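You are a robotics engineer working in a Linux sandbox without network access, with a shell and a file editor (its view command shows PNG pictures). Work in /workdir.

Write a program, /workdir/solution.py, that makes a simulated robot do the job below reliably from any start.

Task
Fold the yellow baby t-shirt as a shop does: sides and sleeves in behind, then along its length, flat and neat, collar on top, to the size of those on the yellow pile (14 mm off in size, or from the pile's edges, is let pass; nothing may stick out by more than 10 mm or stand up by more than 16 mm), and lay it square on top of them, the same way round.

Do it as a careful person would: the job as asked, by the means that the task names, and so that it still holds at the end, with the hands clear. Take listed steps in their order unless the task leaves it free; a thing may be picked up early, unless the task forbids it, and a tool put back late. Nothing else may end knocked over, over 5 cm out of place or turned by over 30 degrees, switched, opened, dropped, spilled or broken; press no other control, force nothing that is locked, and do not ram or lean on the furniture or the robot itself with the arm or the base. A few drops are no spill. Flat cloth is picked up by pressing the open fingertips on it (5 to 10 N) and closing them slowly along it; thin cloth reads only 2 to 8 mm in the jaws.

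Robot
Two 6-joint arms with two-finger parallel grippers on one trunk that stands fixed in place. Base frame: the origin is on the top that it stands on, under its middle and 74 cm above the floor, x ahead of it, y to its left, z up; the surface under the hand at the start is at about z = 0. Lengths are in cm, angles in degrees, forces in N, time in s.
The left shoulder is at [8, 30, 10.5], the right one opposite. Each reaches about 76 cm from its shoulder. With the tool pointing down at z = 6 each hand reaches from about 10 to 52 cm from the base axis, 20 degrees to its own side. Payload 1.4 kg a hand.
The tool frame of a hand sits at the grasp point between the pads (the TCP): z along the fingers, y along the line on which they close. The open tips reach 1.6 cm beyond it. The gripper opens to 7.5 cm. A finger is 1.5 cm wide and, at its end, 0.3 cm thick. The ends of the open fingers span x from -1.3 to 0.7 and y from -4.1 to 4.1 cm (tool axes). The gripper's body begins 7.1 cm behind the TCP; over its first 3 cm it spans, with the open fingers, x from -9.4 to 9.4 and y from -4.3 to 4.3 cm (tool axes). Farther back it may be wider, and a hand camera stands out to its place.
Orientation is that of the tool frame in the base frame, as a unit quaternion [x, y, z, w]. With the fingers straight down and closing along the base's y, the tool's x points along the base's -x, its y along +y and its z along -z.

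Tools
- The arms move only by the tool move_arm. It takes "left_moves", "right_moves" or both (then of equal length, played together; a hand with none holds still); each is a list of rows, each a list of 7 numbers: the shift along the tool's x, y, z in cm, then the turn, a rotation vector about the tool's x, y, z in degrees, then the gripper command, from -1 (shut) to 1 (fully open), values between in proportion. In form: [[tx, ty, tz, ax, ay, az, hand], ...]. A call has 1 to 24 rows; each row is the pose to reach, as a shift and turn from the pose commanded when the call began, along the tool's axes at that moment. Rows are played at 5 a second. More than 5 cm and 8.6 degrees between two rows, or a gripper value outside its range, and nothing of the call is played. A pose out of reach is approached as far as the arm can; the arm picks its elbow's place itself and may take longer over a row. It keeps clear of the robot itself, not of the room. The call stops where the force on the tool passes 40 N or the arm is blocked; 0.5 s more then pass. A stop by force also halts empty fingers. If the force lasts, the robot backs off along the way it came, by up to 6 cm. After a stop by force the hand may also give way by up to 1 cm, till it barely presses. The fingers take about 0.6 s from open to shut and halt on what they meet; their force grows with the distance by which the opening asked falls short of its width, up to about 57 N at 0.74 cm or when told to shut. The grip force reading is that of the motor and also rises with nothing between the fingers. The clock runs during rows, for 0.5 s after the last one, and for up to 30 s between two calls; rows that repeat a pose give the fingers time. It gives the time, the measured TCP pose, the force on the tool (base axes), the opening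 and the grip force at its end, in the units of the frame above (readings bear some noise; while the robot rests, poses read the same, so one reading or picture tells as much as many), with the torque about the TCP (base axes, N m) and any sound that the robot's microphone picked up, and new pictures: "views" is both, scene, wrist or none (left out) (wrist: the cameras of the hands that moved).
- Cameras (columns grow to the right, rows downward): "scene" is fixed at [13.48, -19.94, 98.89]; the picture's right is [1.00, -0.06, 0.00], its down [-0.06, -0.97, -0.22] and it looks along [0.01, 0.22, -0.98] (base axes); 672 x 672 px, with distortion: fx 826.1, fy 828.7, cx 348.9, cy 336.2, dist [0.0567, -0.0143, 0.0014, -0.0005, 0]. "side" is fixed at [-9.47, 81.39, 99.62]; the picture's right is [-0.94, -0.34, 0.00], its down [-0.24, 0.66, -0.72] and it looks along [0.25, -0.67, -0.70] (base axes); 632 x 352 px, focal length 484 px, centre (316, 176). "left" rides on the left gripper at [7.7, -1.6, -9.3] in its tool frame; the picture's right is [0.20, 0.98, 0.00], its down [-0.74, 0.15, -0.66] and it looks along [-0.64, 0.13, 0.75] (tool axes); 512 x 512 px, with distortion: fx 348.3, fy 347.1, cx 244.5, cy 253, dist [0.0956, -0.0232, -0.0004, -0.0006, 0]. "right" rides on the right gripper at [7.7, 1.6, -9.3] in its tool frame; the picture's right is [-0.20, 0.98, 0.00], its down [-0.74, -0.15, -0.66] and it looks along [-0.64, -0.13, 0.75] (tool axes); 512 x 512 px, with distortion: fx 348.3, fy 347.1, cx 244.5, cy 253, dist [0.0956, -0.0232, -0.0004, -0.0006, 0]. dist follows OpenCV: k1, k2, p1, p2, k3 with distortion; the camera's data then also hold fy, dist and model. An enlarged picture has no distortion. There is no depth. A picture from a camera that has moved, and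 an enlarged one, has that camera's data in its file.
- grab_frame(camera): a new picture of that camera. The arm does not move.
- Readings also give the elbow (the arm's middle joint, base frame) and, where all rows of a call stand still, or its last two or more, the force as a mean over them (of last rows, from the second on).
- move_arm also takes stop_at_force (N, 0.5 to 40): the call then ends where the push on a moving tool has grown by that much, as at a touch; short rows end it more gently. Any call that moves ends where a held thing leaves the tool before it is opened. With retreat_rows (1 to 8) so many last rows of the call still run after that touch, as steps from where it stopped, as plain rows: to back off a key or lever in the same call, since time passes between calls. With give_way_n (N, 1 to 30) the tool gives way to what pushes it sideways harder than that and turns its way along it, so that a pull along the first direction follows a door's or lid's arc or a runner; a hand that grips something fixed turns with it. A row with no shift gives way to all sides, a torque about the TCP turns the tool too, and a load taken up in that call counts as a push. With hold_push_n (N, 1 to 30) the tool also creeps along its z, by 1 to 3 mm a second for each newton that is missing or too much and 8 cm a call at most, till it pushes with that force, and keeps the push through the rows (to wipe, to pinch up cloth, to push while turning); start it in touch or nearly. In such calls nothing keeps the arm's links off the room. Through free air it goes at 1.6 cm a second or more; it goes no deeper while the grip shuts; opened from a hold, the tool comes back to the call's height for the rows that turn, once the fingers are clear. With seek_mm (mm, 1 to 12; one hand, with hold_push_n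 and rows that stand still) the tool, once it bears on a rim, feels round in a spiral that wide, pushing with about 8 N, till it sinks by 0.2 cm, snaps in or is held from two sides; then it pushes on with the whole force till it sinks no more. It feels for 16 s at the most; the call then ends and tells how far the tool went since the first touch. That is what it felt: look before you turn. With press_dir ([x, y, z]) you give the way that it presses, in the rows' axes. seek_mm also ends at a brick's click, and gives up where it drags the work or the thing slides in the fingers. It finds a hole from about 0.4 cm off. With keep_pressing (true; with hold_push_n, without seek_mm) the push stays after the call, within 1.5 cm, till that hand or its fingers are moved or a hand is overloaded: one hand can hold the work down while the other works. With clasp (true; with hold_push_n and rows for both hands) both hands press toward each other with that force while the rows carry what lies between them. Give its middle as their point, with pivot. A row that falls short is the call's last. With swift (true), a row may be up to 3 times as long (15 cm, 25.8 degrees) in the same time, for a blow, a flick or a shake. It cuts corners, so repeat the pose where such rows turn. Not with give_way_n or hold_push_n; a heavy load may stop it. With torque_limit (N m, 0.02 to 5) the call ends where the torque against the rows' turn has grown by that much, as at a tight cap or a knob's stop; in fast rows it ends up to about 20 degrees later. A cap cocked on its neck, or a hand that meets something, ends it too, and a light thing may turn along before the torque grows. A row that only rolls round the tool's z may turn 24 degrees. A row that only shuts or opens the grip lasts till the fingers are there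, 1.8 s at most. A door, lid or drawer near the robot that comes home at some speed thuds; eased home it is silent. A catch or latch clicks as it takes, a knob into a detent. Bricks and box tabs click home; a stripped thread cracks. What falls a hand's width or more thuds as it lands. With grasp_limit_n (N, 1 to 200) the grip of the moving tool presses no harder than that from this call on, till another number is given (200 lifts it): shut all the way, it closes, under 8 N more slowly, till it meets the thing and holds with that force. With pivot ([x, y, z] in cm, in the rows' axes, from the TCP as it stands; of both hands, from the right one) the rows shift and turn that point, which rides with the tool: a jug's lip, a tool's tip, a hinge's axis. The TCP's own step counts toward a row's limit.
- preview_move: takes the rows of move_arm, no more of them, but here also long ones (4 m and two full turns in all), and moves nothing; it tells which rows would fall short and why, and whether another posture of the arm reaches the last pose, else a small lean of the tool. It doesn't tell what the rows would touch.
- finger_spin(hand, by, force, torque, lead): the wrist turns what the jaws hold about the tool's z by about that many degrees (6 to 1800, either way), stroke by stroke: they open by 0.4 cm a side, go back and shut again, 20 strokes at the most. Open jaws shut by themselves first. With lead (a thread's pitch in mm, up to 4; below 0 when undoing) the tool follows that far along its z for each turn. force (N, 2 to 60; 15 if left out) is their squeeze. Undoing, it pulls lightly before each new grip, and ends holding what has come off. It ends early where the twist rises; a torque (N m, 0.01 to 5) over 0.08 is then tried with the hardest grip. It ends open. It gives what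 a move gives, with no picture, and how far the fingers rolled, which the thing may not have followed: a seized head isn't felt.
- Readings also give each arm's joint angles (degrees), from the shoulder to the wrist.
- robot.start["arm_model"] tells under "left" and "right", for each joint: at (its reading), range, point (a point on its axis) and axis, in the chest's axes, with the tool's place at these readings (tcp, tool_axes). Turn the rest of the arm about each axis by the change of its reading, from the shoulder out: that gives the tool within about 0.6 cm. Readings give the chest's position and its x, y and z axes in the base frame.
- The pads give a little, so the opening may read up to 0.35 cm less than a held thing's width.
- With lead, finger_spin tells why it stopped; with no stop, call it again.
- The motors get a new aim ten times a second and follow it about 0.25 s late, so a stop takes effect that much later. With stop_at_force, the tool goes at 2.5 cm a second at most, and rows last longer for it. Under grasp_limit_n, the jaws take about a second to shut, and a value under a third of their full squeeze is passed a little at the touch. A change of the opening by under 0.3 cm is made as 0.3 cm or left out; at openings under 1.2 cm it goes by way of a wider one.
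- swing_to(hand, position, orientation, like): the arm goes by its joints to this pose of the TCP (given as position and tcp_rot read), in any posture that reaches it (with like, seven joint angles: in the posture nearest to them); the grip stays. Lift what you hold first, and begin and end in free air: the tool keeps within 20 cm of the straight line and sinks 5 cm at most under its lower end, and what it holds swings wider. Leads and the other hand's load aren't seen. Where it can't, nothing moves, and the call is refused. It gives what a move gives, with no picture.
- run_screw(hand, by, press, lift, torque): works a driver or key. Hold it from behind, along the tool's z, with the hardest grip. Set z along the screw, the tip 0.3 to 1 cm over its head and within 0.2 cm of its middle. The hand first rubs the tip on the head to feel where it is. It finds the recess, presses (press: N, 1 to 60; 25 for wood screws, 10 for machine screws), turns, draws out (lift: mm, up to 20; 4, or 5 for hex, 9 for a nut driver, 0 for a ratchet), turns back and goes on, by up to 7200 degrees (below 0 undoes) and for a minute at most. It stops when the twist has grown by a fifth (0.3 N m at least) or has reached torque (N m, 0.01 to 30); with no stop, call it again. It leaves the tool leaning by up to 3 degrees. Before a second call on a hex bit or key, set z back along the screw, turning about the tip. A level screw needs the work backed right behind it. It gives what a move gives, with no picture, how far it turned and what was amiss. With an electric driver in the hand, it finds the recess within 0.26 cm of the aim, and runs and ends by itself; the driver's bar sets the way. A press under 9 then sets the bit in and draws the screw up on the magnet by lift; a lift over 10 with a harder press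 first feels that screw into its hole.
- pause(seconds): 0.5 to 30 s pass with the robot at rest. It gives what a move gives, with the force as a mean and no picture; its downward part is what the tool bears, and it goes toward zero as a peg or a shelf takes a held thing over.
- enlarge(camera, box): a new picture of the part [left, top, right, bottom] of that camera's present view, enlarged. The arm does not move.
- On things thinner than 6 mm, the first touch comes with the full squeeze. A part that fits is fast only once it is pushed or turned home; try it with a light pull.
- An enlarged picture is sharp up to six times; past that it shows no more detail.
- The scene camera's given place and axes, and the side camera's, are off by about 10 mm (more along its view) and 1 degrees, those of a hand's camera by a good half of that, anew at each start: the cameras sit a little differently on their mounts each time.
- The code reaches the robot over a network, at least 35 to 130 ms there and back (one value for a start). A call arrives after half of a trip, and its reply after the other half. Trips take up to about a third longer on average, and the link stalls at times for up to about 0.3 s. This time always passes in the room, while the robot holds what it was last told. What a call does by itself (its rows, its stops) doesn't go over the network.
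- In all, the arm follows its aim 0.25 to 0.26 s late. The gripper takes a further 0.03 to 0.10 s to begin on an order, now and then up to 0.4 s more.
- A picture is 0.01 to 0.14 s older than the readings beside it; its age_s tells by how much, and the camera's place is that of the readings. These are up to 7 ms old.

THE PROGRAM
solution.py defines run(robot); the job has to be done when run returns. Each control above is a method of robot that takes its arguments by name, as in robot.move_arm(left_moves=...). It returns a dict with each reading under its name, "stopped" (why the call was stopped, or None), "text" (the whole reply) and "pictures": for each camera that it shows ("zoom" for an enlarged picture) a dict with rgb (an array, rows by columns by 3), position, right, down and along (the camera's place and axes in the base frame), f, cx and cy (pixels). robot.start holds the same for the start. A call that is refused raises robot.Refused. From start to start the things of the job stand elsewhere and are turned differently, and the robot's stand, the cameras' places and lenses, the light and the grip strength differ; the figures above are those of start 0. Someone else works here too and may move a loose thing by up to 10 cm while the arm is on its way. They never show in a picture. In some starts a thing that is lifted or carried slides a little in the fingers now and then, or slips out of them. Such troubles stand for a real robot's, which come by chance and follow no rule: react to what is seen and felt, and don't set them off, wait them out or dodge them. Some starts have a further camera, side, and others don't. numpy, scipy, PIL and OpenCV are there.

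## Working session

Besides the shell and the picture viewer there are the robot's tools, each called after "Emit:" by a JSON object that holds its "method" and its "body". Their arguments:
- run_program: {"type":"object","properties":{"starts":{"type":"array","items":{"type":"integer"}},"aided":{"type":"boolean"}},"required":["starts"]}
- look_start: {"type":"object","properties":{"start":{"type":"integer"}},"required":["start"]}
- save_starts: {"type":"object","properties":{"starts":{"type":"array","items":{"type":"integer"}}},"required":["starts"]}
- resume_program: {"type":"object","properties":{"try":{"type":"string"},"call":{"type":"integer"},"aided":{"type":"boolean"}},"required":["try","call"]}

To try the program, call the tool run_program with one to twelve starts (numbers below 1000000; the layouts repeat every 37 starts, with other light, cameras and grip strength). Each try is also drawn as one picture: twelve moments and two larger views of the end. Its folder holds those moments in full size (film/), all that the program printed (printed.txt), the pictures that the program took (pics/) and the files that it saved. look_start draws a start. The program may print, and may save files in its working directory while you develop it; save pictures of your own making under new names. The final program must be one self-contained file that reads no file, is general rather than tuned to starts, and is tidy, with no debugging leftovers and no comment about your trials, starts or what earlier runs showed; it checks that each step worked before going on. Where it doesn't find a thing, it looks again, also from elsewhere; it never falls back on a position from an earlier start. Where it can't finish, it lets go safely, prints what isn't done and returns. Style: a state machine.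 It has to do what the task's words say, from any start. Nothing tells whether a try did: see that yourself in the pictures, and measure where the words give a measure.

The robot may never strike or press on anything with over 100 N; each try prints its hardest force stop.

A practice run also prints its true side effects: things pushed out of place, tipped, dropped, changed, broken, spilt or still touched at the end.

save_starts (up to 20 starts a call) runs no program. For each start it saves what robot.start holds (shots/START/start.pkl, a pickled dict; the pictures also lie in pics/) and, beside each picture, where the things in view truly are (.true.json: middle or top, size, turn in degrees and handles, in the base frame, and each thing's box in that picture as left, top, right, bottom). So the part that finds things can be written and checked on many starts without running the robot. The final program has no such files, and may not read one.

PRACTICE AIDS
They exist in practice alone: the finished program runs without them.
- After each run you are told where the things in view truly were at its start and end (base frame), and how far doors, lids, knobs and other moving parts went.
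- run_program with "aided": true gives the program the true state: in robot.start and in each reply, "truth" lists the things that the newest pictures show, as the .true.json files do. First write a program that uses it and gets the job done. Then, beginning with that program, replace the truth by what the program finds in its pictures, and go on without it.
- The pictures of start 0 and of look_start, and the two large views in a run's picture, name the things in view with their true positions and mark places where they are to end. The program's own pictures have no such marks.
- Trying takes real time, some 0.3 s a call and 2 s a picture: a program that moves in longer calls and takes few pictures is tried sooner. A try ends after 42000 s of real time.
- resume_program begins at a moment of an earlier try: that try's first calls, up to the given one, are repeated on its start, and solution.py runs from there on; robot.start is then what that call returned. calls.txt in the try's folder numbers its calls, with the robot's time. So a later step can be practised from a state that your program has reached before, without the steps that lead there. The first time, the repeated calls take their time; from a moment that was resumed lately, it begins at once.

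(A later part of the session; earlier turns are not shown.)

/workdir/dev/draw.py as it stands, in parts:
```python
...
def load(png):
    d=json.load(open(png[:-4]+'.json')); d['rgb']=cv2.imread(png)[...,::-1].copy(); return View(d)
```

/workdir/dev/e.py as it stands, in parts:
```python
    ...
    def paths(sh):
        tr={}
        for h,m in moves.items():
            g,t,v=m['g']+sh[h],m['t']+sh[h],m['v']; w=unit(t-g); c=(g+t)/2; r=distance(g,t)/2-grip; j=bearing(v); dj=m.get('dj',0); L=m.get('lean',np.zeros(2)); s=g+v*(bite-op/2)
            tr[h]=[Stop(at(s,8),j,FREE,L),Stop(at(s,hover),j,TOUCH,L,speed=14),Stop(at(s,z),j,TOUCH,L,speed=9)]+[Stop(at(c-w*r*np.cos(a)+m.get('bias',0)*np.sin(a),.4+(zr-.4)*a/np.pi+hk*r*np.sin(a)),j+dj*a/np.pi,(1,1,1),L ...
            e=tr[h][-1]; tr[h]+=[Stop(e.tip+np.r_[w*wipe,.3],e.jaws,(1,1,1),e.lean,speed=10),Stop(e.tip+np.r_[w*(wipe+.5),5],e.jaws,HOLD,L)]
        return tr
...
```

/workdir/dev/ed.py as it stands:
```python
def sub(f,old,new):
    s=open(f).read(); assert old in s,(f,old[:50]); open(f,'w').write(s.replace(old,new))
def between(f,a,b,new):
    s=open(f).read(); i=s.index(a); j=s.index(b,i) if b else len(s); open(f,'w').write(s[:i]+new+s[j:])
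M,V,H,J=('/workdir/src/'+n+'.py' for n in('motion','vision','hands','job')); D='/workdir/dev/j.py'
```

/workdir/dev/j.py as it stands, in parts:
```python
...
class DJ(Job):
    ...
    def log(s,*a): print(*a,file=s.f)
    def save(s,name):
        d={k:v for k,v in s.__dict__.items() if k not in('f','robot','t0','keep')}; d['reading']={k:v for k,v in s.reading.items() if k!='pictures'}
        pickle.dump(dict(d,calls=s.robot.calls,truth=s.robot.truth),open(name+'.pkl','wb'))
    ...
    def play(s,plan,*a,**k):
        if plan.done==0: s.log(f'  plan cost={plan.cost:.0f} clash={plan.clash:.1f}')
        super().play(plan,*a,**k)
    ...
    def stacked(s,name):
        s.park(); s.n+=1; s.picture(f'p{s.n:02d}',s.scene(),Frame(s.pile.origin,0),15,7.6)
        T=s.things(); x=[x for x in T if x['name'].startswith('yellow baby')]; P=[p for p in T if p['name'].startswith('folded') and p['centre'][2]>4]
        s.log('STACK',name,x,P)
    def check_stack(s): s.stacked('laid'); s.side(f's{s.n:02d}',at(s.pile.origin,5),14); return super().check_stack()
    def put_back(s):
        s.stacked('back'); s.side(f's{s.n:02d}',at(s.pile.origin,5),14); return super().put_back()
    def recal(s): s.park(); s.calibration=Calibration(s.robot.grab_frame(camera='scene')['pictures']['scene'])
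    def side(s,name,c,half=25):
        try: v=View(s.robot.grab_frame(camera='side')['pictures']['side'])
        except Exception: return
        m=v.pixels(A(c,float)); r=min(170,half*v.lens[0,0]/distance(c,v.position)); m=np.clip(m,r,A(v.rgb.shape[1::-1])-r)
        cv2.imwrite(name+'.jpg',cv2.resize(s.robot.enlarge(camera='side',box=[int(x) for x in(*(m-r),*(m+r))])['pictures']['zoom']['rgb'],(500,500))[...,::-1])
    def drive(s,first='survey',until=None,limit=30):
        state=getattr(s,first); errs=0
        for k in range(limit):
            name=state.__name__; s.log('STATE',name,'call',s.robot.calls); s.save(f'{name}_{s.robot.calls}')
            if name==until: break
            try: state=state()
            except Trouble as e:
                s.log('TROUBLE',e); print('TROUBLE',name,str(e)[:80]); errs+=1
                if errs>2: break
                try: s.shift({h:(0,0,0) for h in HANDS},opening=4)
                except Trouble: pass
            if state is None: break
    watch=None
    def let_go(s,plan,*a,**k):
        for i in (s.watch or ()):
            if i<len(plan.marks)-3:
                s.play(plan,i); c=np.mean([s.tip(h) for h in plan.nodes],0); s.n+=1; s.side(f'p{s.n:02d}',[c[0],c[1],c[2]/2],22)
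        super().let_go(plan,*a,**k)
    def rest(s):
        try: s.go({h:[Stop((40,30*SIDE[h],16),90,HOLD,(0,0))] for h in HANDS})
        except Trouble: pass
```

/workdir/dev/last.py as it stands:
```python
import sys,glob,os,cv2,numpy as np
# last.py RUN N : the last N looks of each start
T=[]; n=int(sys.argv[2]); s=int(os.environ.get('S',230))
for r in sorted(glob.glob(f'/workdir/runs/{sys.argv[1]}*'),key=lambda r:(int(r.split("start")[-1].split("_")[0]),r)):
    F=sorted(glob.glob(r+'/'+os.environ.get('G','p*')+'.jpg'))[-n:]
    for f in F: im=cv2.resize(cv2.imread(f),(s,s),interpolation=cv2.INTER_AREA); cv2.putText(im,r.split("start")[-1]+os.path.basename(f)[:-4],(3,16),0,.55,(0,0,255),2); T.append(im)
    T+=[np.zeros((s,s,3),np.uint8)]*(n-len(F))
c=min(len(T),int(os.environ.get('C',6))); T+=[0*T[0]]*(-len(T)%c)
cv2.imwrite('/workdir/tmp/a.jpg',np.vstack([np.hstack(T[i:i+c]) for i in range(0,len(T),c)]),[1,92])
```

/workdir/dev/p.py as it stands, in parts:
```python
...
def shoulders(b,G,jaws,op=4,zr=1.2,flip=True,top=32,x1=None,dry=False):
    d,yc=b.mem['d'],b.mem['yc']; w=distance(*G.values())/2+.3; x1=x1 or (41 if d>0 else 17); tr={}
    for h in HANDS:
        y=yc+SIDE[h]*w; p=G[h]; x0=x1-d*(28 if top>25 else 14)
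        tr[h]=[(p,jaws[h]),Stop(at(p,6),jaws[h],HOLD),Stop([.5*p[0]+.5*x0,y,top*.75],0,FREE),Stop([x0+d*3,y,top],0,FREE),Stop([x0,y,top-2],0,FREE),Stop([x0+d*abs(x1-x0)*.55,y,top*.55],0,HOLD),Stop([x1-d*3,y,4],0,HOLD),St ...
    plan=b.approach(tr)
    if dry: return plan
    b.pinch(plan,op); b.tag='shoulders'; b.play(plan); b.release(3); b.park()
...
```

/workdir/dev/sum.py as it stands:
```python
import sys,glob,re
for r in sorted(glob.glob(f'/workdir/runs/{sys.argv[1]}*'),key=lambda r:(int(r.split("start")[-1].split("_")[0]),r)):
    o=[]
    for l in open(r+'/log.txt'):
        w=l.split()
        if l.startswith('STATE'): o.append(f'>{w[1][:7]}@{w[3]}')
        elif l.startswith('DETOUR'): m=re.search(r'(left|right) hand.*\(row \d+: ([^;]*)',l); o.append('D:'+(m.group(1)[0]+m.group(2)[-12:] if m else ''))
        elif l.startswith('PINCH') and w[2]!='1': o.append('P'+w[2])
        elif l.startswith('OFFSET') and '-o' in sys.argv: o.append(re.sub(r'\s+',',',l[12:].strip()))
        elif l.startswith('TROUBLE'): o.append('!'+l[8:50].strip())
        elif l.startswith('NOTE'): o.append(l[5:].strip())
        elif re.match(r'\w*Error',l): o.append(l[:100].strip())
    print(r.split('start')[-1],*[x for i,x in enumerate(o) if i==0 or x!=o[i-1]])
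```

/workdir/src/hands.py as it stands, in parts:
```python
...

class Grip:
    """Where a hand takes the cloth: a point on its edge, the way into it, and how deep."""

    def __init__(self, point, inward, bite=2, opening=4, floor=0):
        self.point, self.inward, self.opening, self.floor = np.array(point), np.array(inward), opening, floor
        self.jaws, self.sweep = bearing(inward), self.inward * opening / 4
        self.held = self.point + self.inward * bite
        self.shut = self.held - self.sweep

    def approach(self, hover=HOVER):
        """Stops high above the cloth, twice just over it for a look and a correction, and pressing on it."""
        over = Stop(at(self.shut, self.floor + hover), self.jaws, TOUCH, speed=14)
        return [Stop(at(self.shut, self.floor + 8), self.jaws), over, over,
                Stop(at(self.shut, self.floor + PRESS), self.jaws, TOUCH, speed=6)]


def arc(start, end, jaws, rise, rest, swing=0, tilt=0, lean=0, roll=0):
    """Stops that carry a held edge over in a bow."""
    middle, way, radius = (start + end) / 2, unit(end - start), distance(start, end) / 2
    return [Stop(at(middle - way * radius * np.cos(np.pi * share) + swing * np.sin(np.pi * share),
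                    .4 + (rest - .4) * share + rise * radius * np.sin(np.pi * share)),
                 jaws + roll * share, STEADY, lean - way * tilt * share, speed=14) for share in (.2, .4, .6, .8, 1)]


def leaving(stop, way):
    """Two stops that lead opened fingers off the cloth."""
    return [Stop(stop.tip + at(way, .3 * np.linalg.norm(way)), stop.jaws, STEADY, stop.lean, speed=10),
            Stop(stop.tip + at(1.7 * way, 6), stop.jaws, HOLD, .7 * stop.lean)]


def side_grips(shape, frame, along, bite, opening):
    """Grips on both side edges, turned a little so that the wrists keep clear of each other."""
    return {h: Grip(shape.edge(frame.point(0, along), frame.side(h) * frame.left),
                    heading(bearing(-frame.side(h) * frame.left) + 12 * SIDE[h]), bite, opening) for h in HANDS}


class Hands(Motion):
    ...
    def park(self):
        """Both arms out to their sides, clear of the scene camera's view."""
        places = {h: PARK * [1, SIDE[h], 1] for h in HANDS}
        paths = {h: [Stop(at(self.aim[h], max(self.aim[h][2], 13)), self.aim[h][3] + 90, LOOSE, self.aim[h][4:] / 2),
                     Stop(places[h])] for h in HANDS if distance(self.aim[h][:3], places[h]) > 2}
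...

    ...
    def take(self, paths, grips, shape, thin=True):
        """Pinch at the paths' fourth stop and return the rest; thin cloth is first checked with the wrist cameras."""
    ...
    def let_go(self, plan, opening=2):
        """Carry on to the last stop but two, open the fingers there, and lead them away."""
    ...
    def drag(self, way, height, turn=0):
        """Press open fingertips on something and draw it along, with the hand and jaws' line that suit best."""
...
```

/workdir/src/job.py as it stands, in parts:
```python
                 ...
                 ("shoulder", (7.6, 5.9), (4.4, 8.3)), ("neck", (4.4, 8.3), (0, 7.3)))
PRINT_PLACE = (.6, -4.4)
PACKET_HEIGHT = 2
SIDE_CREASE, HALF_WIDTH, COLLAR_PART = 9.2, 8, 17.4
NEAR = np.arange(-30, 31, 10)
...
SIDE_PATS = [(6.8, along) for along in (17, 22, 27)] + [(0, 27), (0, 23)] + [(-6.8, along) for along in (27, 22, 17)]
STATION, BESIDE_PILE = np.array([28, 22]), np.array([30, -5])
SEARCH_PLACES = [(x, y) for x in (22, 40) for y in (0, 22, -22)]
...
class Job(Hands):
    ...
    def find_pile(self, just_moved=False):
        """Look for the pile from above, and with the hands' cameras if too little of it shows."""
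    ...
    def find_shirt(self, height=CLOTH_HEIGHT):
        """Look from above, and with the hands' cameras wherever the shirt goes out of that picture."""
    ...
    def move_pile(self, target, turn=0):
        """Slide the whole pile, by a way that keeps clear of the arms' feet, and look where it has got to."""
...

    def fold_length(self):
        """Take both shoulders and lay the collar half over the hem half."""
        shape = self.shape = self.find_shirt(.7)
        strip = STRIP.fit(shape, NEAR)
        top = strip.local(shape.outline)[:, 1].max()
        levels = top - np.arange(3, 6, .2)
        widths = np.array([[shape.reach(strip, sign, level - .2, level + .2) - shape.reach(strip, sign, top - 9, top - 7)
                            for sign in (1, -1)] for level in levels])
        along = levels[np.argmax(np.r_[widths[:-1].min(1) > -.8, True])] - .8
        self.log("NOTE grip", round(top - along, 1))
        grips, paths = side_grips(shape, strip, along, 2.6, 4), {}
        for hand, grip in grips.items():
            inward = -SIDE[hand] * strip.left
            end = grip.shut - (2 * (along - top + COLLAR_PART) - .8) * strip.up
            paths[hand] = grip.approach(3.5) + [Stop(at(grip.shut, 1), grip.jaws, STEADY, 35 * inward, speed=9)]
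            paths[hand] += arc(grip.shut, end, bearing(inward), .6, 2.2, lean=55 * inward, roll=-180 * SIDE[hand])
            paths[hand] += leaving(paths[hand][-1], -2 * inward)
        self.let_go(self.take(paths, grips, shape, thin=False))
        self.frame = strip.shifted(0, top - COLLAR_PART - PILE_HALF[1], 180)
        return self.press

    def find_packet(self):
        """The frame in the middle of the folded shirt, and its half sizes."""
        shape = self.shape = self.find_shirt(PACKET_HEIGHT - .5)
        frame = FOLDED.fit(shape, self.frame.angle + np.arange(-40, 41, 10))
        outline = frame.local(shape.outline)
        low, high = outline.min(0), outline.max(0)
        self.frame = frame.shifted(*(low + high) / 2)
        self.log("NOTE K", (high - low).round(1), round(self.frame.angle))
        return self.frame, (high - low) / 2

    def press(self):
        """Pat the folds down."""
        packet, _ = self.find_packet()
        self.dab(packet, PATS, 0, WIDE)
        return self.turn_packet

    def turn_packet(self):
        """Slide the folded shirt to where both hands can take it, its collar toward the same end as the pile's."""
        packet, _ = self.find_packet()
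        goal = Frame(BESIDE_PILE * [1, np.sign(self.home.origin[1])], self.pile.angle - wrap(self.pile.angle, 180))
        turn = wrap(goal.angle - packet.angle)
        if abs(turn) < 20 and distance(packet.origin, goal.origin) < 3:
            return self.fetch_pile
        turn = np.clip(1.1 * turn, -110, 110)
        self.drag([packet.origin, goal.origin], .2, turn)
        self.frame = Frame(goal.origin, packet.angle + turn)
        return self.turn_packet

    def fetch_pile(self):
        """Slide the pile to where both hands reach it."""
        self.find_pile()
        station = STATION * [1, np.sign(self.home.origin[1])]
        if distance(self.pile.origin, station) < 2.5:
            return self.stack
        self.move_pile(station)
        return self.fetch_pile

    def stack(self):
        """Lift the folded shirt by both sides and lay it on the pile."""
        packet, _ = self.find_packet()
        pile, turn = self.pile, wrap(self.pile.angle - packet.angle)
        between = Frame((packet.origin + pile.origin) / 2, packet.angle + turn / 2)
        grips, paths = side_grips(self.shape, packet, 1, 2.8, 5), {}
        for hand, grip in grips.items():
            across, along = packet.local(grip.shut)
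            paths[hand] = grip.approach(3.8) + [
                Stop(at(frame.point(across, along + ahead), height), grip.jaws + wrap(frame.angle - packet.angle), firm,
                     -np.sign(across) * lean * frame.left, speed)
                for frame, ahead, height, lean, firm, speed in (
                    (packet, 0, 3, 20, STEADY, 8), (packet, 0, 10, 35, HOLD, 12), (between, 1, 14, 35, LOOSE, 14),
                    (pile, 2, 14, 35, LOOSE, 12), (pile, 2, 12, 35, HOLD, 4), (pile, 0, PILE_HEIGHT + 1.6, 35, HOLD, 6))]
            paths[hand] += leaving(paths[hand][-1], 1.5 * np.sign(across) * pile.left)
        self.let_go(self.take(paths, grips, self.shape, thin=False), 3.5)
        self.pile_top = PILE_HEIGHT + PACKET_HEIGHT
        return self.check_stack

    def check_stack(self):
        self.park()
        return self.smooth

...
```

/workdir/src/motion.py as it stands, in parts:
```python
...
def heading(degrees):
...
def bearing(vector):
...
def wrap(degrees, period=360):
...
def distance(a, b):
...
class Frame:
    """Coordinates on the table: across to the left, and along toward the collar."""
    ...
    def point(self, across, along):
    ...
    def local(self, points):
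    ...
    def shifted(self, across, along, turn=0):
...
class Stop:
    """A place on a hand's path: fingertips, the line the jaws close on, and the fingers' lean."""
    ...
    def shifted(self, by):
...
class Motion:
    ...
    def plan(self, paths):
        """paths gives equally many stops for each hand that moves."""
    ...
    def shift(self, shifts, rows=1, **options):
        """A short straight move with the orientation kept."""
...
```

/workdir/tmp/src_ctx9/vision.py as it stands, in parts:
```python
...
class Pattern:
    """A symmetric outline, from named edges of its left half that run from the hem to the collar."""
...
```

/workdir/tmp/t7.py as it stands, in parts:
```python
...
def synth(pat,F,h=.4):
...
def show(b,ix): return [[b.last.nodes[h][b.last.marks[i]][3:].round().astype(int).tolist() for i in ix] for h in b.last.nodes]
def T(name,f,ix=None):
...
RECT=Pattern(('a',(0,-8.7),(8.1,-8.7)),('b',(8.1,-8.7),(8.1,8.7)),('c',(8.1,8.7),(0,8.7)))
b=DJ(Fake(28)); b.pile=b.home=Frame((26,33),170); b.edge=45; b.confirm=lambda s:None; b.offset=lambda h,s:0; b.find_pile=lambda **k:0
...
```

View /workdir/tmp/a.jpg

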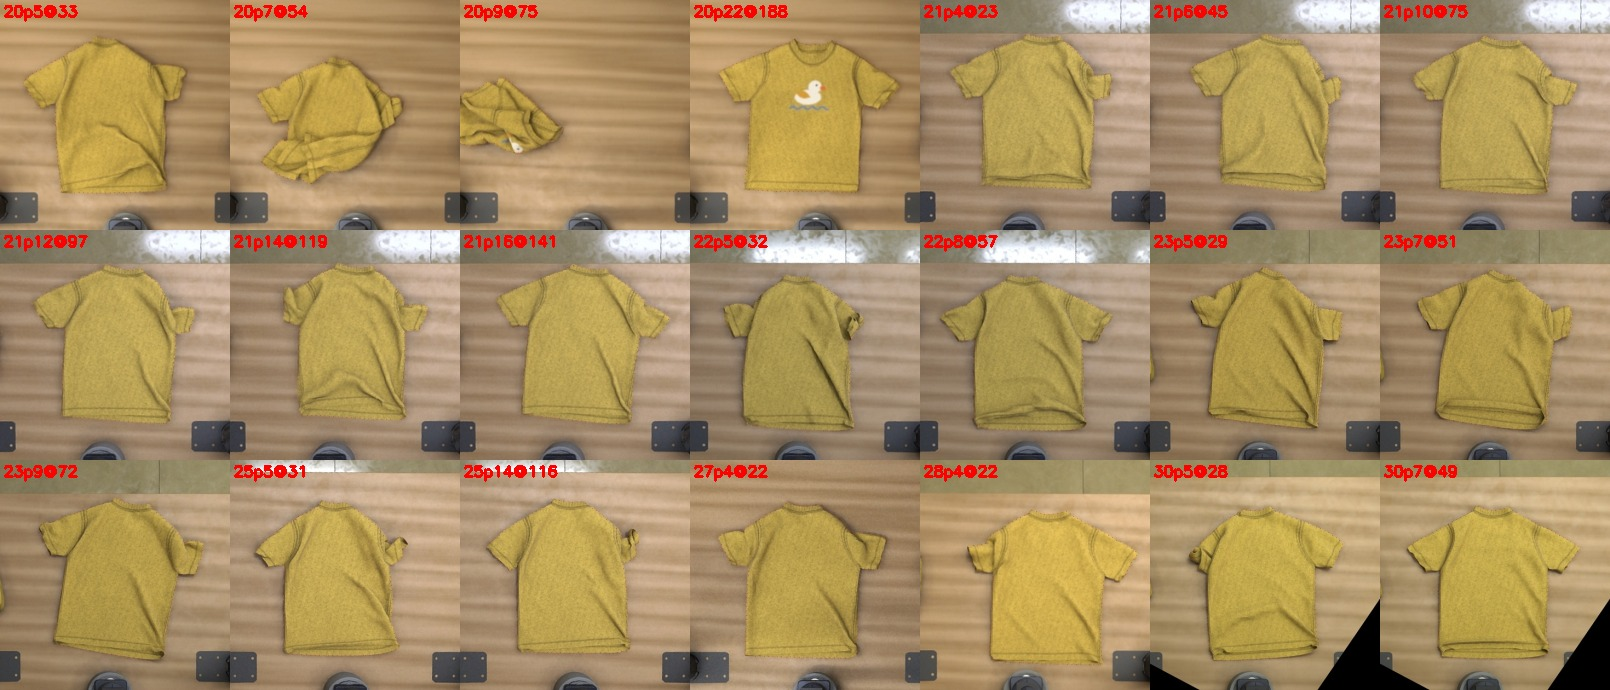

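```bash
cd /workdir && awk '/^STATE fetch_pile/{on=1} on' runs/086_start28/log.txt | grep -v "plan cost" | cut -c1-420 | head -48; cat dev/fake.py; cat tmp/t7.py | head -30
```

```text
STATE fetch_pile call 79
PILE [24.8 31.4] 170 ([25.1, 31.4, 5.0], 169.0)
  #81 t=214 w=849 |l [27.9 22.2 12.7] d=[-0.1  0.2 -0.3] [-9.  0.  0.] o=7.5 f=-2.6
  #82 t=218 w=852 |l [15.  50.1 13.9] d=[-0.   0.1 -0.1] [66.  1.  2.] o=7.5 f=-2.1
PILE [26.7 24. ] 171 ([27.3, 23.9, 5.0], 171.0)
STATE fetch_pile call 83
PILE [26.7 24. ] 171 ([27.3, 23.9, 5.0], 171.0)
STATE stack call 84
SHIRT 11 322 top=3.8 z=1.1 open=0.36
NOTE K [20.2 18.6] 183
  #86 t=224 w=861 |l [27.5  3.1  4.1] d=[ 0.  -0.1  0.3] [15.  0.  0.] o=4.99 f=1.8 |r [ 28.6 -14.2   4.1] d=[0.1 0.1 0.3] [-9.  0.  0.] o=4.99 f=0.0
  #88 t=226 w=872 |l [27.5  3.   0.7] d=[ 0.1 -0.2  1.5] [15.  0.  0.] o=4.97 f=8.9 |r [ 28.7 -14.1   0.5] d=[0.2 0.1 1.3] [-9.  0.  0.] o=4.97 f=10.0
  #89 t=227 w=891 |l [28.   1.4  0.6] d=[ 0.1 -0.6  1.4] [15.  0.  0.] o=0.26 f=5.9 |r [ 29.  -12.4   0.6] d=[0.3 0.6 1.4] [-9.  0.  0.] o=0.53 f=7.7
PINCH calls 1 ('l', 0.26) ('r', 0.53)
  #91 t=234 w=968 |l [26.9 30.9  7.7] d=[-0.1  0.1  0.1] [  3.   3. -27.] o=0.24 f=0.2 |r [24.7 16.   8. ] d=[-0.1  0.   0.4] [-21.   5.  35.] o=0.51 f=1.2
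  #92 t=235 w=983 |l [26.9 30.9  7.7] d=[-0.2  0.1  0.1] [  3.   3. -27.] o=3.54 f=-0.2 |r [24.7 15.9  7.8] d=[-0.1 -0.   0.2] [-21.   5.  35.] o=3.5 f=0.5
  #93 t=236 w=995 |l [27.3 33.5 13.4] d=[-0.2  0.2 -0.2] [  3.   5. -16.] o=3.54 f=-1.3 |r [24.5 13.4 13.9] d=[ 0.1 -0.1  0.3] [-21.   4.  25.] o=3.5 f=-2.6
STATE check_stack call 93
  #94 t=242 w=1001 |l [15.1 50.  13.9] d=[ 0.1 -0.  -0.1] [66.  1.  2.] o=3.54 f=2.4 |r [ 15.1 -50.2  13.7] d=[ 0.1 -0.2 -0.3] [-51.   9.  -2.] o=3.5 f=-1.0
STACK laid [{'name': 'yellow baby t-shirt', 'centre': [27.1, 19.3, 7.0], 'corners': [[32.2, 13.2, 6.7], [30.4, 31.6, 7.8], [21.8, 27.4, 6.2], [20.8, 12.3, 1.9]], 'top_z': 10.4, 'own_corners': [[19.7, 17.0, 2.8], [24.4, 11.6, 1.0], [25.4, 27.6, 7.4], [25.4, 19.1, 7.6]], 'lies_open': 0.25, 'neck': [21.0, 22.8, 6.2]}] [{'name': 'folded baby t-shirt', 'centre': [27.3, 23.9, 5.0], 'size': [16.3, 17.8, 2.0], 'yaw': 81.0, '
STATE smooth call 97
  #101 t=263 w=1218 |l [21.7 27.4 10.4] d=[-0.  -0.  -0.1] [-9.  0.  0.] o=7.46 f=-3.1
STATE put_back call 101
  #102 t=266 w=1221 |l [14.8 49.9 13.9] d=[-0.2 -0.1 -0.1] [66.  1.  2.] o=7.46 f=0.5
STACK back [{'name': 'yellow baby t-shirt', 'centre': [26.9, 19.1, 6.4], 'corners': [[32.1, 12.9, 6.3], [29.7, 32.2, 8.0], [20.9, 27.2, 6.2], [21.2, 12.2, 1.1]], 'top_z': 9.3, 'own_corners': [[19.9, 16.9, 0.9], [24.6, 11.7, 0.9], [25.0, 27.5, 7.2], [25.4, 19.9, 7.0]], 'lies_open': 0.26, 'neck': [20.5, 22.8, 6.2]}] [{'name': 'folded baby t-shirt', 'centre': [27.3, 23.9, 5.0], 'size': [16.3, 17.8, 2.0], 'yaw': 81.0, 't
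  #106 t=271 w=1256 |l [24.5 26.7 14. ] d=[-0.2  0.2 -0.1] [-16.   2.  -0.] o=7.46 f=-4.0
  #107 t=275 w=1266 |l [15.  49.8 13.9] d=[ 0.  -0.2 -0.1] [66.  1.  2.] o=7.46 f=-3.9
  #109 t=277 w=1270 |l [25.3 29.6 18.1] d=[0.  0.2 0.1] [ 79.  18. -16.] o=7.46 f=1.8
  #110 t=279 w=1273 |l [26.8 30.4 17.9] d=[-0.2 -0.1 -0.1] [ 83.  20. -24.] o=7.46 f=0.8
  #111 t=280 w=1275 |l [26.9 29.6 17.9] d=[-0.1 -0.1 -0.1] [ 81.  19. -24.] o=7.46 f=-3.6
  #112 t=282 w=1277 |l [27.  24.7 17.9] d=[ 0.1  0.1 -0.1] [ 67.  11. -30.] o=7.46 f=-3.9
  #113 t=283 w=1279 |l [27.8 26.  18. ] d=[ 0.   0.1 -0. ] [ 72.  14. -31.] o=7.46 f=-2.5
  #114 t=284 w=1281 |l [27.9 26.7 18. ] d=[0.2 0.1 0. ] [ 73.  15. -31.] o=7.46 f=0.3
  #115 t=287 w=1285 |l [22.9 50.2 18. ] d=[-0. -0. -0.] [133.  31.  -8.] o=7.46 f=-2.3
  #116 t=291 w=1289 |r [ 22.9 -50.2  17.9] d=[-0.   0.  -0.1] [-133.   31.    8.] o=7.5 f=-3.1
  #117 t=293 w=1292 |l [24.7 35.1 17.9] d=[ 0.1  0.1 -0.1] [ 96.  27. -16.] o=7.46 f=-2.3
  #118 t=294 w=1294 |l [25.9 32.3 17.9] d=[-0.  -0.2 -0.1] [ 89.  23. -16.] o=7.46 f=0.5
  #119 t=296 w=1296 |l [26.1 30.9 17.9] d=[ 0.   0.  -0.1] [ 69.  20. -24.] o=7.46 f=1.3
  #120 t=298 w=1299 |r [ 24.6 -35.3  18.1] d=[-0.1 -0.3  0.1] [-96.  27.  16.] o=7.5 f=2.4
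TROUBLE the pile is not found
  #121 t=299 w=1300 |l [26.1 30.9 17.9] d=[ 0.   0.  -0.1] [ 69.  20. -24.] o=3.96 f=-0.8 |r [ 24.6 -35.2  18.1] d=[-0.1 -0.2  0.1] [-96.  27.  16.] o=4.0 f=0.3
STATE put_back call 121
  #122 t=301 w=1303 |l [15.2 50.  14.2] d=[ 0.2 -0.   0.2] [66.  1.  2.] o=3.96 f=2.4 |r [ 15.1 -49.8  14. ] d=[ 0.1  0.2 -0. ] [-66.   1.  -2.] o=4.0 f=-3.5
STACK back [{'name': 'yellow baby t-shirt', 'centre': [26.4, 19.5, 6.4], 'corners': [[31.7, 13.0, 7.1], [29.3, 32.7, 7.1], [20.0, 28.5, 6.2], [21.2, 12.2, 1.0]], 'top_z': 9.9, 'own_corners': [[19.9, 16.8, 0.8], [24.6, 11.7, 0.9], [24.1, 28.7, 7.1], [25.3, 19.9, 6.7]], 'lies_open': 0.27, 'neck': [19.5, 23.9, 6.2]}] [{'name': 'folded baby t-shirt', 'centre': [27.3, 23.9, 5.0], 'size': [16.3, 17.8, 2.0], 'yaw': 81.0, 't
  #126 t=305 w=1307 |l [39.7 30.  16.1] d=[-0.3 -0.   0.1] [ 0. 14.  0.] o=3.96 f=-1.7 |r [ 39.9 -29.8  16. ] d=[-0.1  0.2  0. ] [ 0. 14.  0.] o=4.0 f=-4.2
"""dry run on a saved start: the robot does what it is told, the scene picture never changes"""
from j import *
class Fake:
    Refused=ValueError
    def __init__(s,k): s.start=pickle.load(open(f'/workdir/shots/{k}/start.pkl','rb')); s.r=dict(s.start,stopped=None,text='')
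    def grab_frame(s,camera): return dict(pictures=s.start['pictures'])
    def move_arm(s,**k):
        s.r=dict(s.r)
        for h in HANDS:
            if h+'_moves' in k:
                m=A(k[h+'_moves']); d=np.diff(np.vstack([np.zeros(7),m]),axis=0); assert np.linalg.norm(d[:,:3],axis=1).max()<5,'long row'
                R=Rotation.from_quat(s.r[h+'_tcp_rot']); s.r[h+'_position']=s.r[h+'_position']+R.apply(m[-1,:3]); s.r[h+'_tcp_rot']=(R*Rotation.from_rotvec(m[-1,3:6],degrees=True)).as_quat(); s.r[h+'_opening']=max(.3,(m[-1,6]+1)*3.75)
        return s.r
import sys; sys.path.insert(0,'/workdir/dev')
from fake import *
def synth(pat,F,h=.4):
    m=Map([View(pickle.load(open('/workdir/shots/0/start.pkl','rb'))['pictures']['scene'])],h); m.labels[:]=TABLE; m.rgb[:]=(150,120,20)
    n=len(pat.points)//2; P=np.vstack([pat.points[:n],pat.points[n:][::-1]]); mask=np.zeros(GRID.shape[:2],np.uint8); cv2.fillPoly(mask,[cells(F.point(*P.T)).T[:,::-1].astype(np.int32)],1); return Shape(mask>0,m)
def last(n=1): return [l.strip()[5:40] for l in open('log.txt') if 'plan' in l][-n:]
def show(b,ix): return [[b.last.nodes[h][b.last.marks[i]][3:].round().astype(int).tolist() for i in ix] for h in b.last.nodes]
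def T(name,f,ix=None):
    try: f(); print(name,last(),show(b,ix) if ix else '')
    except Trouble as e: print(name,e,last())
    b.park()
RECT=Pattern(('a',(0,-8.7),(8.1,-8.7)),('b',(8.1,-8.7),(8.1,8.7)),('c',(8.1,8.7),(0,8.7)))
b=DJ(Fake(28)); b.pile=b.home=Frame((26,33),170); b.edge=45; b.confirm=lambda s:None; b.offset=lambda h,s:0; b.find_pile=lambda **k:0
if __name__=='__main__':
  for x,y in((8,-3),(10,3)):
    F=b.place=Frame((x,y),0); b.park(); b.find_shirt=lambda *a:synth(FLAT,F); T('side',lambda:b.look_over()()); T('respread',b.spread,(1,))
    b.frame=Frame((45,y),180); b.shape=synth(FLAT,b.frame); T('turn',b.turn_over,(1,-3))
    b.frame=F; b.find_shirt=lambda *a:synth(STRIP,F); T('pats',b.press_sides); T('length',b.fold_length,(1,2,5,-3))
  for s,base in((1,180),(-1,0)):
    for a in(-38,0,38):
      b.pile=Frame(STATION*[1,s],base+a); K=b.frame=Frame(BESIDE_PILE*[1,s],base); b.find_shirt=lambda *a:synth(RECT,K); b.pile_top=6; T(f'stack{s,a}',b.stack,(1,-3))
  for p in((16,50),(19,54),(34,40),(22,-32)):
      b.pile=Frame(p,180); T(f'fetch{p}',lambda:b.move_pile(STATION*[1,np.sign(p[1])]),(2,-2))
```

```bash
cd /workdir && cp -r src tmp/src_ctx10a && cat > tmp/t8.py <<'E'
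from t7 import *
for x in (8,10,12,14):
  for lean in (0,5,8):
   for skew in (0,12,-12):
    F=Frame((x,0),0); b.park(); sh=synth(STRIP,F); paths={}
    for h in HANDS:
        inward=-SIDE[h]*F.left; g=Grip(F.point(SIDE[h]*8,1.8),heading(bearing(inward)+skew*SIDE[h]),2.4,4); end=g.shut+28.6*F.up
        ap=g.approach(2.6)
        for s in ap: s.lean=lean*inward
        paths[h]=ap+[Stop(at(g.shut,1),g.jaws,STEADY,35*inward,speed=9)]+arc(g.shut,end,bearing(inward),.6,2.2,lean=55*inward,roll=180*SIDE[h])
        paths[h]+=leaving(paths[h][-1],-2*inward); G={h:g} if h=='left' else dict(G,right=g)
    p=b.plan(paths); b.last=p; print(x,lean,skew,round(p.cost),round(p.clash,1),show(b,(3,6,9))[0])
E
cd tmp/dry && PYTHONPATH=/workdir/tmp python3 ../t8.py; python3 -c "
import pickle;s=pickle.load(open('/workdir/shots/0/start.pkl','rb'));print(s['arm_model']['left']['range'])"
```

```text
[[-148.0, 173.0], [-88.0, 118.0], [0.0, 0.0], [2.0, 175.0], [-88.0, 88.0], [2.0, 178.0], [-118.0, 118.0]]Traceback (most recent call last):
  File "/workdir/tmp/dry/../t8.py", line 1, in <module>
    from t7 import *
  File "/workdir/tmp/t7.py", line 2, in <module>
    from fake import *
  File "/workdir/dev/fake.py", line 2, in <module>
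    from j import *
  File "/workdir/dev/j.py", line 3, in <module>
    from job import *
  File "/workdir/src/job.py", line 1, in <module>
    from hands import *
  File "/workdir/src/hands.py", line 1, in <module>
    from vision import *
  File "/workdir/src/vision.py", line 1, in <module>
    from motion import *
  File "/workdir/src/motion.py", line 4, in <module>
    import cv2
ModuleNotFoundError: No module named 'cv2'
```

```bash
cd /workdir/tmp/dry && python3 ../t8.py
```

```text
8 0 0 63 -0.5 [[-180, -24, 0], [-108, 0, -47], [0, 0, -55]]
8 0 12 58 -1.0 [[-153, -16, -8], [-108, 0, -47], [0, 0, -55]]
8 0 -12 60 -0.1 [[-177, -24, 0], [-108, 0, -47], [0, 0, -55]]
8 5 0 52 -0.4 [[-180, -16, -5], [-108, 0, -47], [0, 0, -55]]
8 5 12 50 -1.1 [[-168, -16, -13], [-108, 0, -47], [0, 0, -55]]
8 5 -12 37 -0.8 [[-192, -16, -5], [-108, 0, -47], [0, 0, -55]]
8 8 0 43 -0.5 [[-180, -16, -8], [-108, 0, -47], [0, 0, -55]]
8 8 12 45 -1.0 [[-168, -16, -8], [-108, 0, -47], [0, 0, -55]]
8 8 -12 33 -0.9 [[-192, -16, -8], [-108, 0, -47], [0, 0, -55]]
10 0 0 49 -1.1 [[-180, -16, 0], [-108, 0, -47], [0, 0, -55]]
10 0 12 53 -1.1 [[-168, -16, 0], [-108, 0, -47], [0, 0, -55]]
10 0 -12 54 -0.5 [[-177, -16, 0], [-108, 0, -47], [0, 0, -55]]
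10 5 0 39 -0.9 [[-180, -16, -5], [-108, 0, -47], [0, 0, -55]]
10 5 12 44 -0.4 [[-168, -8, -13], [-108, 0, -47], [0, 0, -55]]
10 5 -12 36 -0.7 [[-192, -8, -5], [-108, 0, -47], [0, 0, -55]]
10 8 0 33 -0.8 [[-180, -8, -8], [-108, 0, -47], [0, 0, -55]]
10 8 12 30 -1.2 [[-168, -8, -8], [-108, 0, -47], [0, 0, -55]]
10 8 -12 31 -0.9 [[-192, -8, -8], [-108, 0, -47], [0, 0, -55]]
12 0 0 43 -1.1 [[-180, -8, 0], [-108, 0, -47], [0, 8, -55]]
12 0 12 44 -0.9 [[-168, 0, 0], [-108, 0, -47], [0, 8, -55]]
12 0 -12 47 -1.1 [[-177, -8, 0], [-108, 0, -47], [0, 8, -55]]
12 5 0 36 -0.9 [[-180, -8, -5], [-108, 0, -47], [0, 8, -55]]
12 5 12 35 -1.2 [[-168, 0, -5], [-108, 0, -47], [0, 8, -55]]
12 5 -12 37 -0.6 [[-192, 0, -5], [-108, 0, -47], [0, 8, -55]]
12 8 0 29 -1.0 [[-180, -8, -8], [-108, 0, -47], [0, 8, -55]]
12 8 12 26 -1.3 [[-168, 0, -8], [-108, 0, -47], [0, 8, -55]]
12 8 -12 28 -1.1 [[-192, 0, -8], [-108, 0, -47], [0, 8, -55]]
14 0 0 44 -1.1 [[-180, 0, 0], [-108, 0, -47], [0, 16, -55]]
14 0 12 45 -1.1 [[-168, 0, 0], [-108, 0, -47], [0, 16, -55]]
14 0 -12 48 -1.1 [[-177, 0, 0], [-108, 0, -47], [0, 8, -55]]
14 5 0 35 -1.3 [[-180, 0, -5], [-108, 0, -47], [0, 16, -55]]
14 5 12 38 -1.3 [[-168, 0, -5], [-108, 0, -47], [0, 16, -55]]
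14 5 -12 33 -1.1 [[-192, 8, -5], [-108, 0, -47], [0, 8, -55]]
14 8 0 35 -0.6 [[-180, 0, -8], [-108, 0, -47], [0, 16, -55]]
14 8 12 30 -1.5 [[-168, 0, -8], [-108, 0, -47], [0, 16, -55]]
14 8 -12 27 -1.2 [[-192, 8, -8], [-108, 0, -47], [0, 8, -55]]
```

```bash
cd /workdir && cat > tmp/e1.py <<'E'
import sys; sys.path.insert(0,'/workdir/dev')
from ed import *
between(H,'class Grip:','def arc(','''class Grip:
    """Where a hand takes the cloth: a point on its edge, the way into it, how deep, and the fingers' lean that way."""

    def __init__(self, point, inward, bite=2, opening=4, lean=0):
        self.point, self.inward, self.opening = np.array(point), np.array(inward), opening
        self.jaws, self.sweep, self.lean = bearing(inward), self.inward * opening / 4, self.inward * lean
        self.held = self.point + self.inward * bite
        self.shut = self.held - self.sweep

    def approach(self, hover=HOVER):
        """Stops high above the cloth, twice just over it for a look and a correction, and pressing on it."""
        over = Stop(at(self.shut, hover), self.jaws, TOUCH, self.lean, 14)
        return [Stop(at(self.shut, 8), self.jaws), over, over,
                Stop(at(self.shut, PRESS), self.jaws, TOUCH, self.lean, 6)]


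''')
sub(H,"+ 12 * SIDE[h]), bite, opening) for h in HANDS}","+ 12 * SIDE[h]), bite, opening, 8) for h in HANDS}")
between(J,'    def fold_length(self):','    def find_packet(','''    def fold_length(self):
        """Take the hem by both sides and lay it on the shoulders."""
        shape = self.shape = self.find_shirt(.7)
        strip = STRIP.fit(shape, NEAR)
        top = strip.local(shape.outline)[:, 1].max()
        grips, paths = side_grips(shape, strip, 2.2, 2.4, 4), {}
        half = distance(grips["left"].shut, grips["right"].shut) / 2
        for hand, grip in grips.items():
            inward = -SIDE[hand] * strip.left
            end = strip.point(SIDE[hand] * min(half, 6.7), top - HEM_SHORT - 2.2)
            paths[hand] = grip.approach(3) + [Stop(at(grip.shut, 1.5), grip.jaws, STEADY, 35 * inward, speed=9)]
            paths[hand] += arc(grip.shut, end, bearing(inward), .6, 2.6, lean=55 * inward, roll=180 * SIDE[hand])
            paths[hand] += leaving(paths[hand][-1], -2 * inward)
        self.let_go(self.take(paths, grips, shape, thin=False))
        self.frame = strip.shifted(0, top - PILE_HALF[1])
        return self.press

''')
between(J,'    def find_packet(','    def press(','''    def find_packet(self):
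        """The frame in the middle of the folded shirt, and its half sizes."""
        shape = self.shape = self.find_shirt(PACKET_HEIGHT - .5)
        frame = PACKET.fit(shape, self.frame.angle + np.arange(-40, 41, 10))
        outline = frame.local(shape.outline)
        low, high = outline.min(0), outline.max(0)
        self.frame = frame.shifted(*(low + high) / 2)
        self.log("NOTE K", (high - low).round(1), round(self.frame.angle))
        return self.frame, (high - low) / 2

''')
between(J,'    def turn_packet(','    def check_stack(','''    def turn_packet(self):
        """Slide the folded shirt to where both hands can take it, its collar away from that of the pile."""
        packet, _ = self.find_packet()
        goal = Frame(BESIDE_PILE * [1, np.sign(self.home.origin[1])], self.pile.angle - wrap(self.pile.angle, 180) + 180)
        turn = wrap(goal.angle - packet.angle)
        if abs(turn) < 20 and distance(packet.origin, goal.origin) < 3:
            return self.fetch_pile
        turn = np.clip(1.1 * turn, -110, 110)
        self.drag([packet.origin, goal.origin], .2, turn)
        self.frame = Frame(goal.origin, packet.angle + turn)
        return self.turn_packet

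    def fetch_pile(self):
        """Slide the pile to where both hands reach it."""
        self.find_pile()
        station = STATION * [1, np.sign(self.home.origin[1])]
        if distance(self.pile.origin, station) < 2.5:
            return self.stack
        self.move_pile(station)
        return self.fetch_pile

    def stack(self):
        """Lift the folded shirt by its shoulders and hem together, and lay it face up on the pile."""
        packet, half = self.find_packet()
        goal, level = self.pile.shifted(0, 0, 180), half[1] - COLLAR_BEYOND
        grips, paths, drop = side_grips(self.shape, packet, level, 2.8, 5), {}, level + half[1]
        lift = [(packet, level - drop * (1 - np.cos(angle)), 1.5 + drop * np.sin(angle), np.degrees(angle), 12)
                for angle in np.radians([30, 60])]
        lay = [(goal, half[1] - .8 - (drop - .8) * np.sin(angle), PILE_HEIGHT + .8 + (drop - .8) * np.cos(angle) + .9 * np.sin(angle),
                90 + np.degrees(angle), 7) for angle in np.radians([0, 22, 45, 68, 90])]
        high = PILE_HEIGHT + drop + 3
        carry = [(packet, level - drop, high, 90, 12), (goal, half[1] - .8, high, 90, 12), (goal, half[1] - .8, high - .1, 90, .15)]
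        for hand, grip in grips.items():
            across = packet.local(grip.shut)[0]
            inward = -np.sign(across) * packet.left
            paths[hand] = grip.approach(3.8) + [Stop(at(grip.shut, 2), grip.jaws, STEADY, 35 * inward, 8)] + [
                Stop(at(frame.point(across, along), height),
                     bearing(inward) + wrap(frame.angle - packet.angle) - np.sign(across) * roll, STEADY,
                     -np.sign(across) * LEAN * frame.left, speed) for frame, along, height, roll, speed in lift + carry + lay]
            paths[hand] += leaving(paths[hand][-1], 2 * np.sign(across) * goal.left)
        self.let_go(self.take(paths, grips, self.shape, thin=False), 2.5)
        self.pile_top = PILE_HEIGHT + PACKET_HEIGHT
        return self.check_stack

''')
sub(J,"SIDE_CREASE, HALF_WIDTH, COLLAR_PART = 9.2, 8, 17.4","SIDE_CREASE, HALF_WIDTH, HEM_SHORT, COLLAR_BEYOND, LEAN = 9.2, 8, 1.6, 4.3, 55")
sub(J,"PRINT_PLACE =",'''PACKET = Pattern(("crease", (0, -8.6), (7.6, -8.6)), ("side", (8, -8), (8, 6)), ("hem", (7.6, 7), (0, 7.8)))
PRINT_PLACE =''')
sub(J,"np.array([30, -5])","np.array([33, -2])")
E
python3 tmp/e1.py; cat > tmp/t8.py <<'E'
from t7 import *
F=b.frame=b.place=Frame((10.5,0),0); b.find_shirt=lambda *a:synth(STRIP,F); T('length',b.fold_length,(1,3,-3))
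for st in((28,22),(30,20),(26,19),(32,14)):
  for s,base in((1,180),(-1,0)):
    for a in(-35,0,35):
      b.pile=Frame(A(st)*[1,s],base+a); K=b.frame=Frame(A([33,st[1]-24])*[1,s],base+180); b.find_shirt=lambda *a:synth(RECT,K); b.pile_top=6; T(f'stack{st,s,a}',b.stack,(8,-3))
E
cd tmp/dry && python3 ../t8.py
```

```text
length ['cost=19 clash=-1.4'] [[[-168, -6, -8], [-144, 0, -47], [0, 0, -55]], [[168, -22, 16], [144, -8, 55], [0, 0, 55]]]
stack((28, 22), 1, -35) ['cost=55 clash=-1.0'] [[[-110, 13, -32], [-215, -8, -37]], [[55, 38, 56], [145, 32, 45]]]
stack((28, 22), 1, 0) ['cost=42 clash=-1.0'] [[[-450, 21, -48], [-570, 0, -39]], [[90, 7, 66], [180, 0, 55]]]
stack((28, 22), 1, 35) ['cost=43 clash=-1.1'] [[[-775, 44, -44], [-835, 8, -21]], [[125, -25, 64], [215, -40, 77]]]
stack((28, 22), -1, -35) ['cost=71 clash=-0.3'] [[[-845, -26, -57], [-755, -24, -53]], [[40, 26, 28], [-35, 32, 45]]]
stack((28, 22), -1, 0) ['cost=72 clash=-1.1'] [[[-810, 4, -67], [-720, 0, -55]], [[75, 29, 16], [0, 8, 47]]]
stack((28, 22), -1, 35) ['cost=90 clash=-0.7'] [[[-775, 34, -57], [-685, 32, -45]], [[-55, 21, 12], [-130, -8, 45]]]
stack((30, 20), 1, -35) ['cost=50 clash=-1.0'] [[[-830, 13, -40], [-935, -8, -45]], [[55, 39, 56], [145, 32, 45]]]
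stack((30, 20), 1, 0) ['cost=33 clash=-0.9'] [[[-1170, 21, -56], [-1260, 16, -63]], [[90, 7, 65], [180, 0, 55]]]
stack((30, 20), 1, 35) ['cost=32 clash=-1.2'] [[[-1495, 44, -45], [-1555, 24, -29]], [[125, -16, 63], [200, -32, 77]]]
stack((30, 20), -1, -35) ['cost=47 clash=-0.5'] [[[-1565, -26, -56], [-1475, -16, -53]], [[55, 26, 44], [-35, 32, 45]]]
stack((30, 20), -1, 0) ['cost=53 clash=-0.5'] [[[-1530, 4, -67], [-1440, 0, -55]], [[90, 28, 26], [0, 8, 55]]]
stack((30, 20), -1, 35) ['cost=82 clash=-0.7'] [[[-1495, 35, -57], [-1405, 32, -45]], [[-55, 21, 21], [-130, -8, 45]]]
stack((26, 19), 1, -35) ['cost=49 clash=-0.6'] [[[-1550, 4, -41], [-1655, -8, -45]], [[55, 38, 56], [145, 32, 45]]]
stack((26, 19), 1, 0) ['cost=56 clash=-0.4'] [[[-1890, 20, -49], [-2010, -8, -39]], [[90, 7, 66], [180, 0, 55]]]
stack((26, 19), 1, 35) ['cost=52 clash=-0.3'] [[[-2215, 44, -46], [-2290, 8, -21]], [[125, -25, 64], [215, -40, 77]]]
stack((26, 19), -1, -35) ['cost=61 clash=-0.1'] [[[-2285, -26, -57], [-2195, -32, -53]], [[55, 16, 38], [-35, 24, 45]]]
stack((26, 19), -1, 0) ['cost=97 clash=0.7'] [[[45, 28, 19], [0, 8, 55]], [[-2250, 3, -67], [-2160, 0, -55]]]
stack((26, 19), -1, 35) ['cost=87 clash=-1.1'] [[[-2215, 34, -57], [-2125, 32, -45]], [[-40, 21, 14], [-130, -16, 45]]]
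stack((32, 14), 1, -35) ['cost=45 clash=-1.2'] [[[-2285, 4, -50], [-2375, -8, -53]], [[55, 40, 55], [145, 32, 45]]]
stack((32, 14), 1, 0) ['cost=32 clash=-1.0'] [[[-2610, 12, -58], [-2715, 8, -71]], [[90, 8, 64], [180, 0, 63]]]
stack((32, 14), 1, 35) ['cost=33 clash=-1.2'] [[[-2935, 44, -48], [-3025, 24, -37]], [[125, -23, 63], [185, -24, 77]]]
stack((32, 14), -1, -35) ['cost=44 clash=-0.8'] [[[-2825, -24, -55], [-2720, -32, -85]], [[55, 33, 46], [-35, 32, 45]]]
stack((32, 14), -1, 0) ['cost=46 clash=-0.6'] [[[-2610, 5, -66], [-2520, 0, -55]], [[90, 19, 53], [0, 0, 55]]]
stack((32, 14), -1, 35) ['cost=69 clash=-0.6'] [[[-2575, 36, -57], [-2485, 32, -45]], [[110, 13, 32], [35, -8, 45]]]
```

```bash
cd /workdir && cat > tmp/e2.py <<'E'
import sys; sys.path.insert(0,'/workdir/dev')
from ed import *
between(D,'    watch=None','    def rest(','''    watch={}
    def snap(s,hands,half=16):
        c=np.mean([s.tip(h) for h in hands],0); s.n+=1; s.side(f'p{s.n:02d}',[c[0],c[1],max(c[2]-6,2)],half)
    def let_go(s,plan,opening=2):
        W=s.watch.get(s.name,())
        for i in W:
            if 0<=i<len(plan.marks)-3: s.play(plan,i); s.snap(plan.nodes)
        s.play(plan,-3)
        if -3 in W: s.snap(plan.nodes)
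        s.shift({h:(0,0,0) for h in plan.nodes},opening=opening)
        if -2 in W: s.snap(plan.nodes)
        s.play(plan)
        if -1 in W: s.snap(plan.nodes)
''')
sub(D,"name=state.__name__;","name=s.name=state.__name__;")
sub(D,"s.stacked('laid'); s.side(f's{s.n:02d}',at(s.pile.origin,5),14);","s.stacked('laid'); s.n+=1; s.side(f'p{s.n:02d}',at(s.pile.origin,5),14);")
sub(D,"s.stacked('back'); s.side(f's{s.n:02d}',at(s.pile.origin,5),14);","s.stacked('back'); s.n+=1; s.side(f'p{s.n:02d}',at(s.pile.origin,5),14);")
sub(D,"s.log('STACK',name,x,P)","""F=Frame(P[0]['centre'][:2],P[0]['yaw']+90) if P else s.pile
        if x: s.log('NOTE',name,'top',x[0]['top_z'],'mid',F.local(x[0]['centre'][:2]).round(1),'neck',F.local(x[0]['neck'][:2]).round(1),'corners',[(*F.local(c[:2]).round(1).tolist(),c[2]) for c in x[0]['corners']],'pile',F.origin,F.angle)""")
sub(D,"d={k:v for k,v in s.__dict__.items() if k not in('f','robot','t0','keep')}","d={k:v for k,v in s.__dict__.items() if k not in('f','robot','t0','keep','watch')}")
E
python3 tmp/e2.py; cat > solution.py <<'E'
import sys; sys.path.insert(0,'/workdir/dev')
from j import *
def run(robot):
    b=DJ(robot,'086_start28/fold_length_56'); b.n=0; b.watch=dict(fold_length=(4,-3,-2),stack=(3,7,8,10,-3))
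    try: b.drive('fold_length',until='put_back',limit=12); b.stacked('end')
    except Exception: b.log(traceback.format_exc()); print('CRASH')
    b.rest()
E
```

```text
(no output)
```

Emit:
{"method": "resume_program", "body": {"try": "086_start28", "call": 56, "aided": true}}

```text
start 28: the program ran to its end; ended at 320 s after 86 calls; force stops 0; side effects: none; picture: runs/087_start28/film.png
truly, at the start (base frame, cm): yellow baby t-shirt middle [16.7, 2.3, 1.7], its own corners (two of the hem, then the upper outer ends) [[14.9, -1.6, 0.2], [18.4, 0.6, 0.2], [10.6, 10.4, 0.2], [24.3, 2.4, 1.2]], the middle of its top edge [17.8, -6.4, 0.3], 34% lying open; folded baby t-shirt middle [25.1, 26.4, 5.0], turned 75.0 degrees; folded baby t-shirt middle [25.2, 28.0, 3.0], turned 76.0 degrees; folded baby t-shirt middle [24.5, 27.5, 1.0], turned 74.0 degrees
truly, at the end (base frame, cm): yellow baby t-shirt middle [31.9, -4.3, 1.0], its own corners (two of the hem, then the upper outer ends) [[37.7, -11.2, 2.1], [40.3, 2.2, 1.5], [35.2, -3.7, 0.6], [36.1, -1.9, 1.5]], the middle of its top edge [41.4, -6.1, 0.4], 34% lying open; folded baby t-shirt middle [26.5, 23.2, 5.0], turned 82.0 degrees; folded baby t-shirt middle [26.4, 24.4, 3.0], turned 83.0 degrees; folded baby t-shirt middle [25.8, 24.0, 1.0], turned 81.0 degrees
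TROUBLE fold_length the fingers do not get hold of the cloth
```

```bash
cd /workdir; ls runs | tail -1; python3 dev/sum.py 087; grep -E "PINCH|SHIRT" runs/087*/log.txt; S=320 C=5 python3 dev/last.py 087 20
```

```text
087_start28
28 >fold_le@56 P9 !the fingers do not get hold of the cloth >fold_le@72 D:lthis posture P10 >press@99 K [17.9 17.9] -7 >turn_pa@105 K [18.4 18.3] -9 >fetch_p@107 >fetch_p@112 >fetch_p@116 >fetch_p@120 >fetch_p@124 >fetch_p@128 >fetch_p@132 >fetch_p@136 end top 3.3 mid [26.5 -9.2] neck [ 26.9 -18.8] corners [(17.8, -16.4, 1.3), (17.5, -2.2, 1.6), (34.7, -1.6, 0.8), (33.8, -18.0, 0.8)] pile [26.5 23.2] 172.0
SHIRT 1 549 top=3.0 z=0.7 open=0.59
PINCH calls 9 ('l', 0.0) ('r', 0.42)
SHIRT 2 516 top=3.0 z=0.7 open=0.55
PINCH calls 10 ('l', 0.31) ('r', 0.44)
SHIRT 6 280 top=4.6 z=1.3 open=0.32
SHIRT 7 295 top=3.3 z=1.0 open=0.34
```

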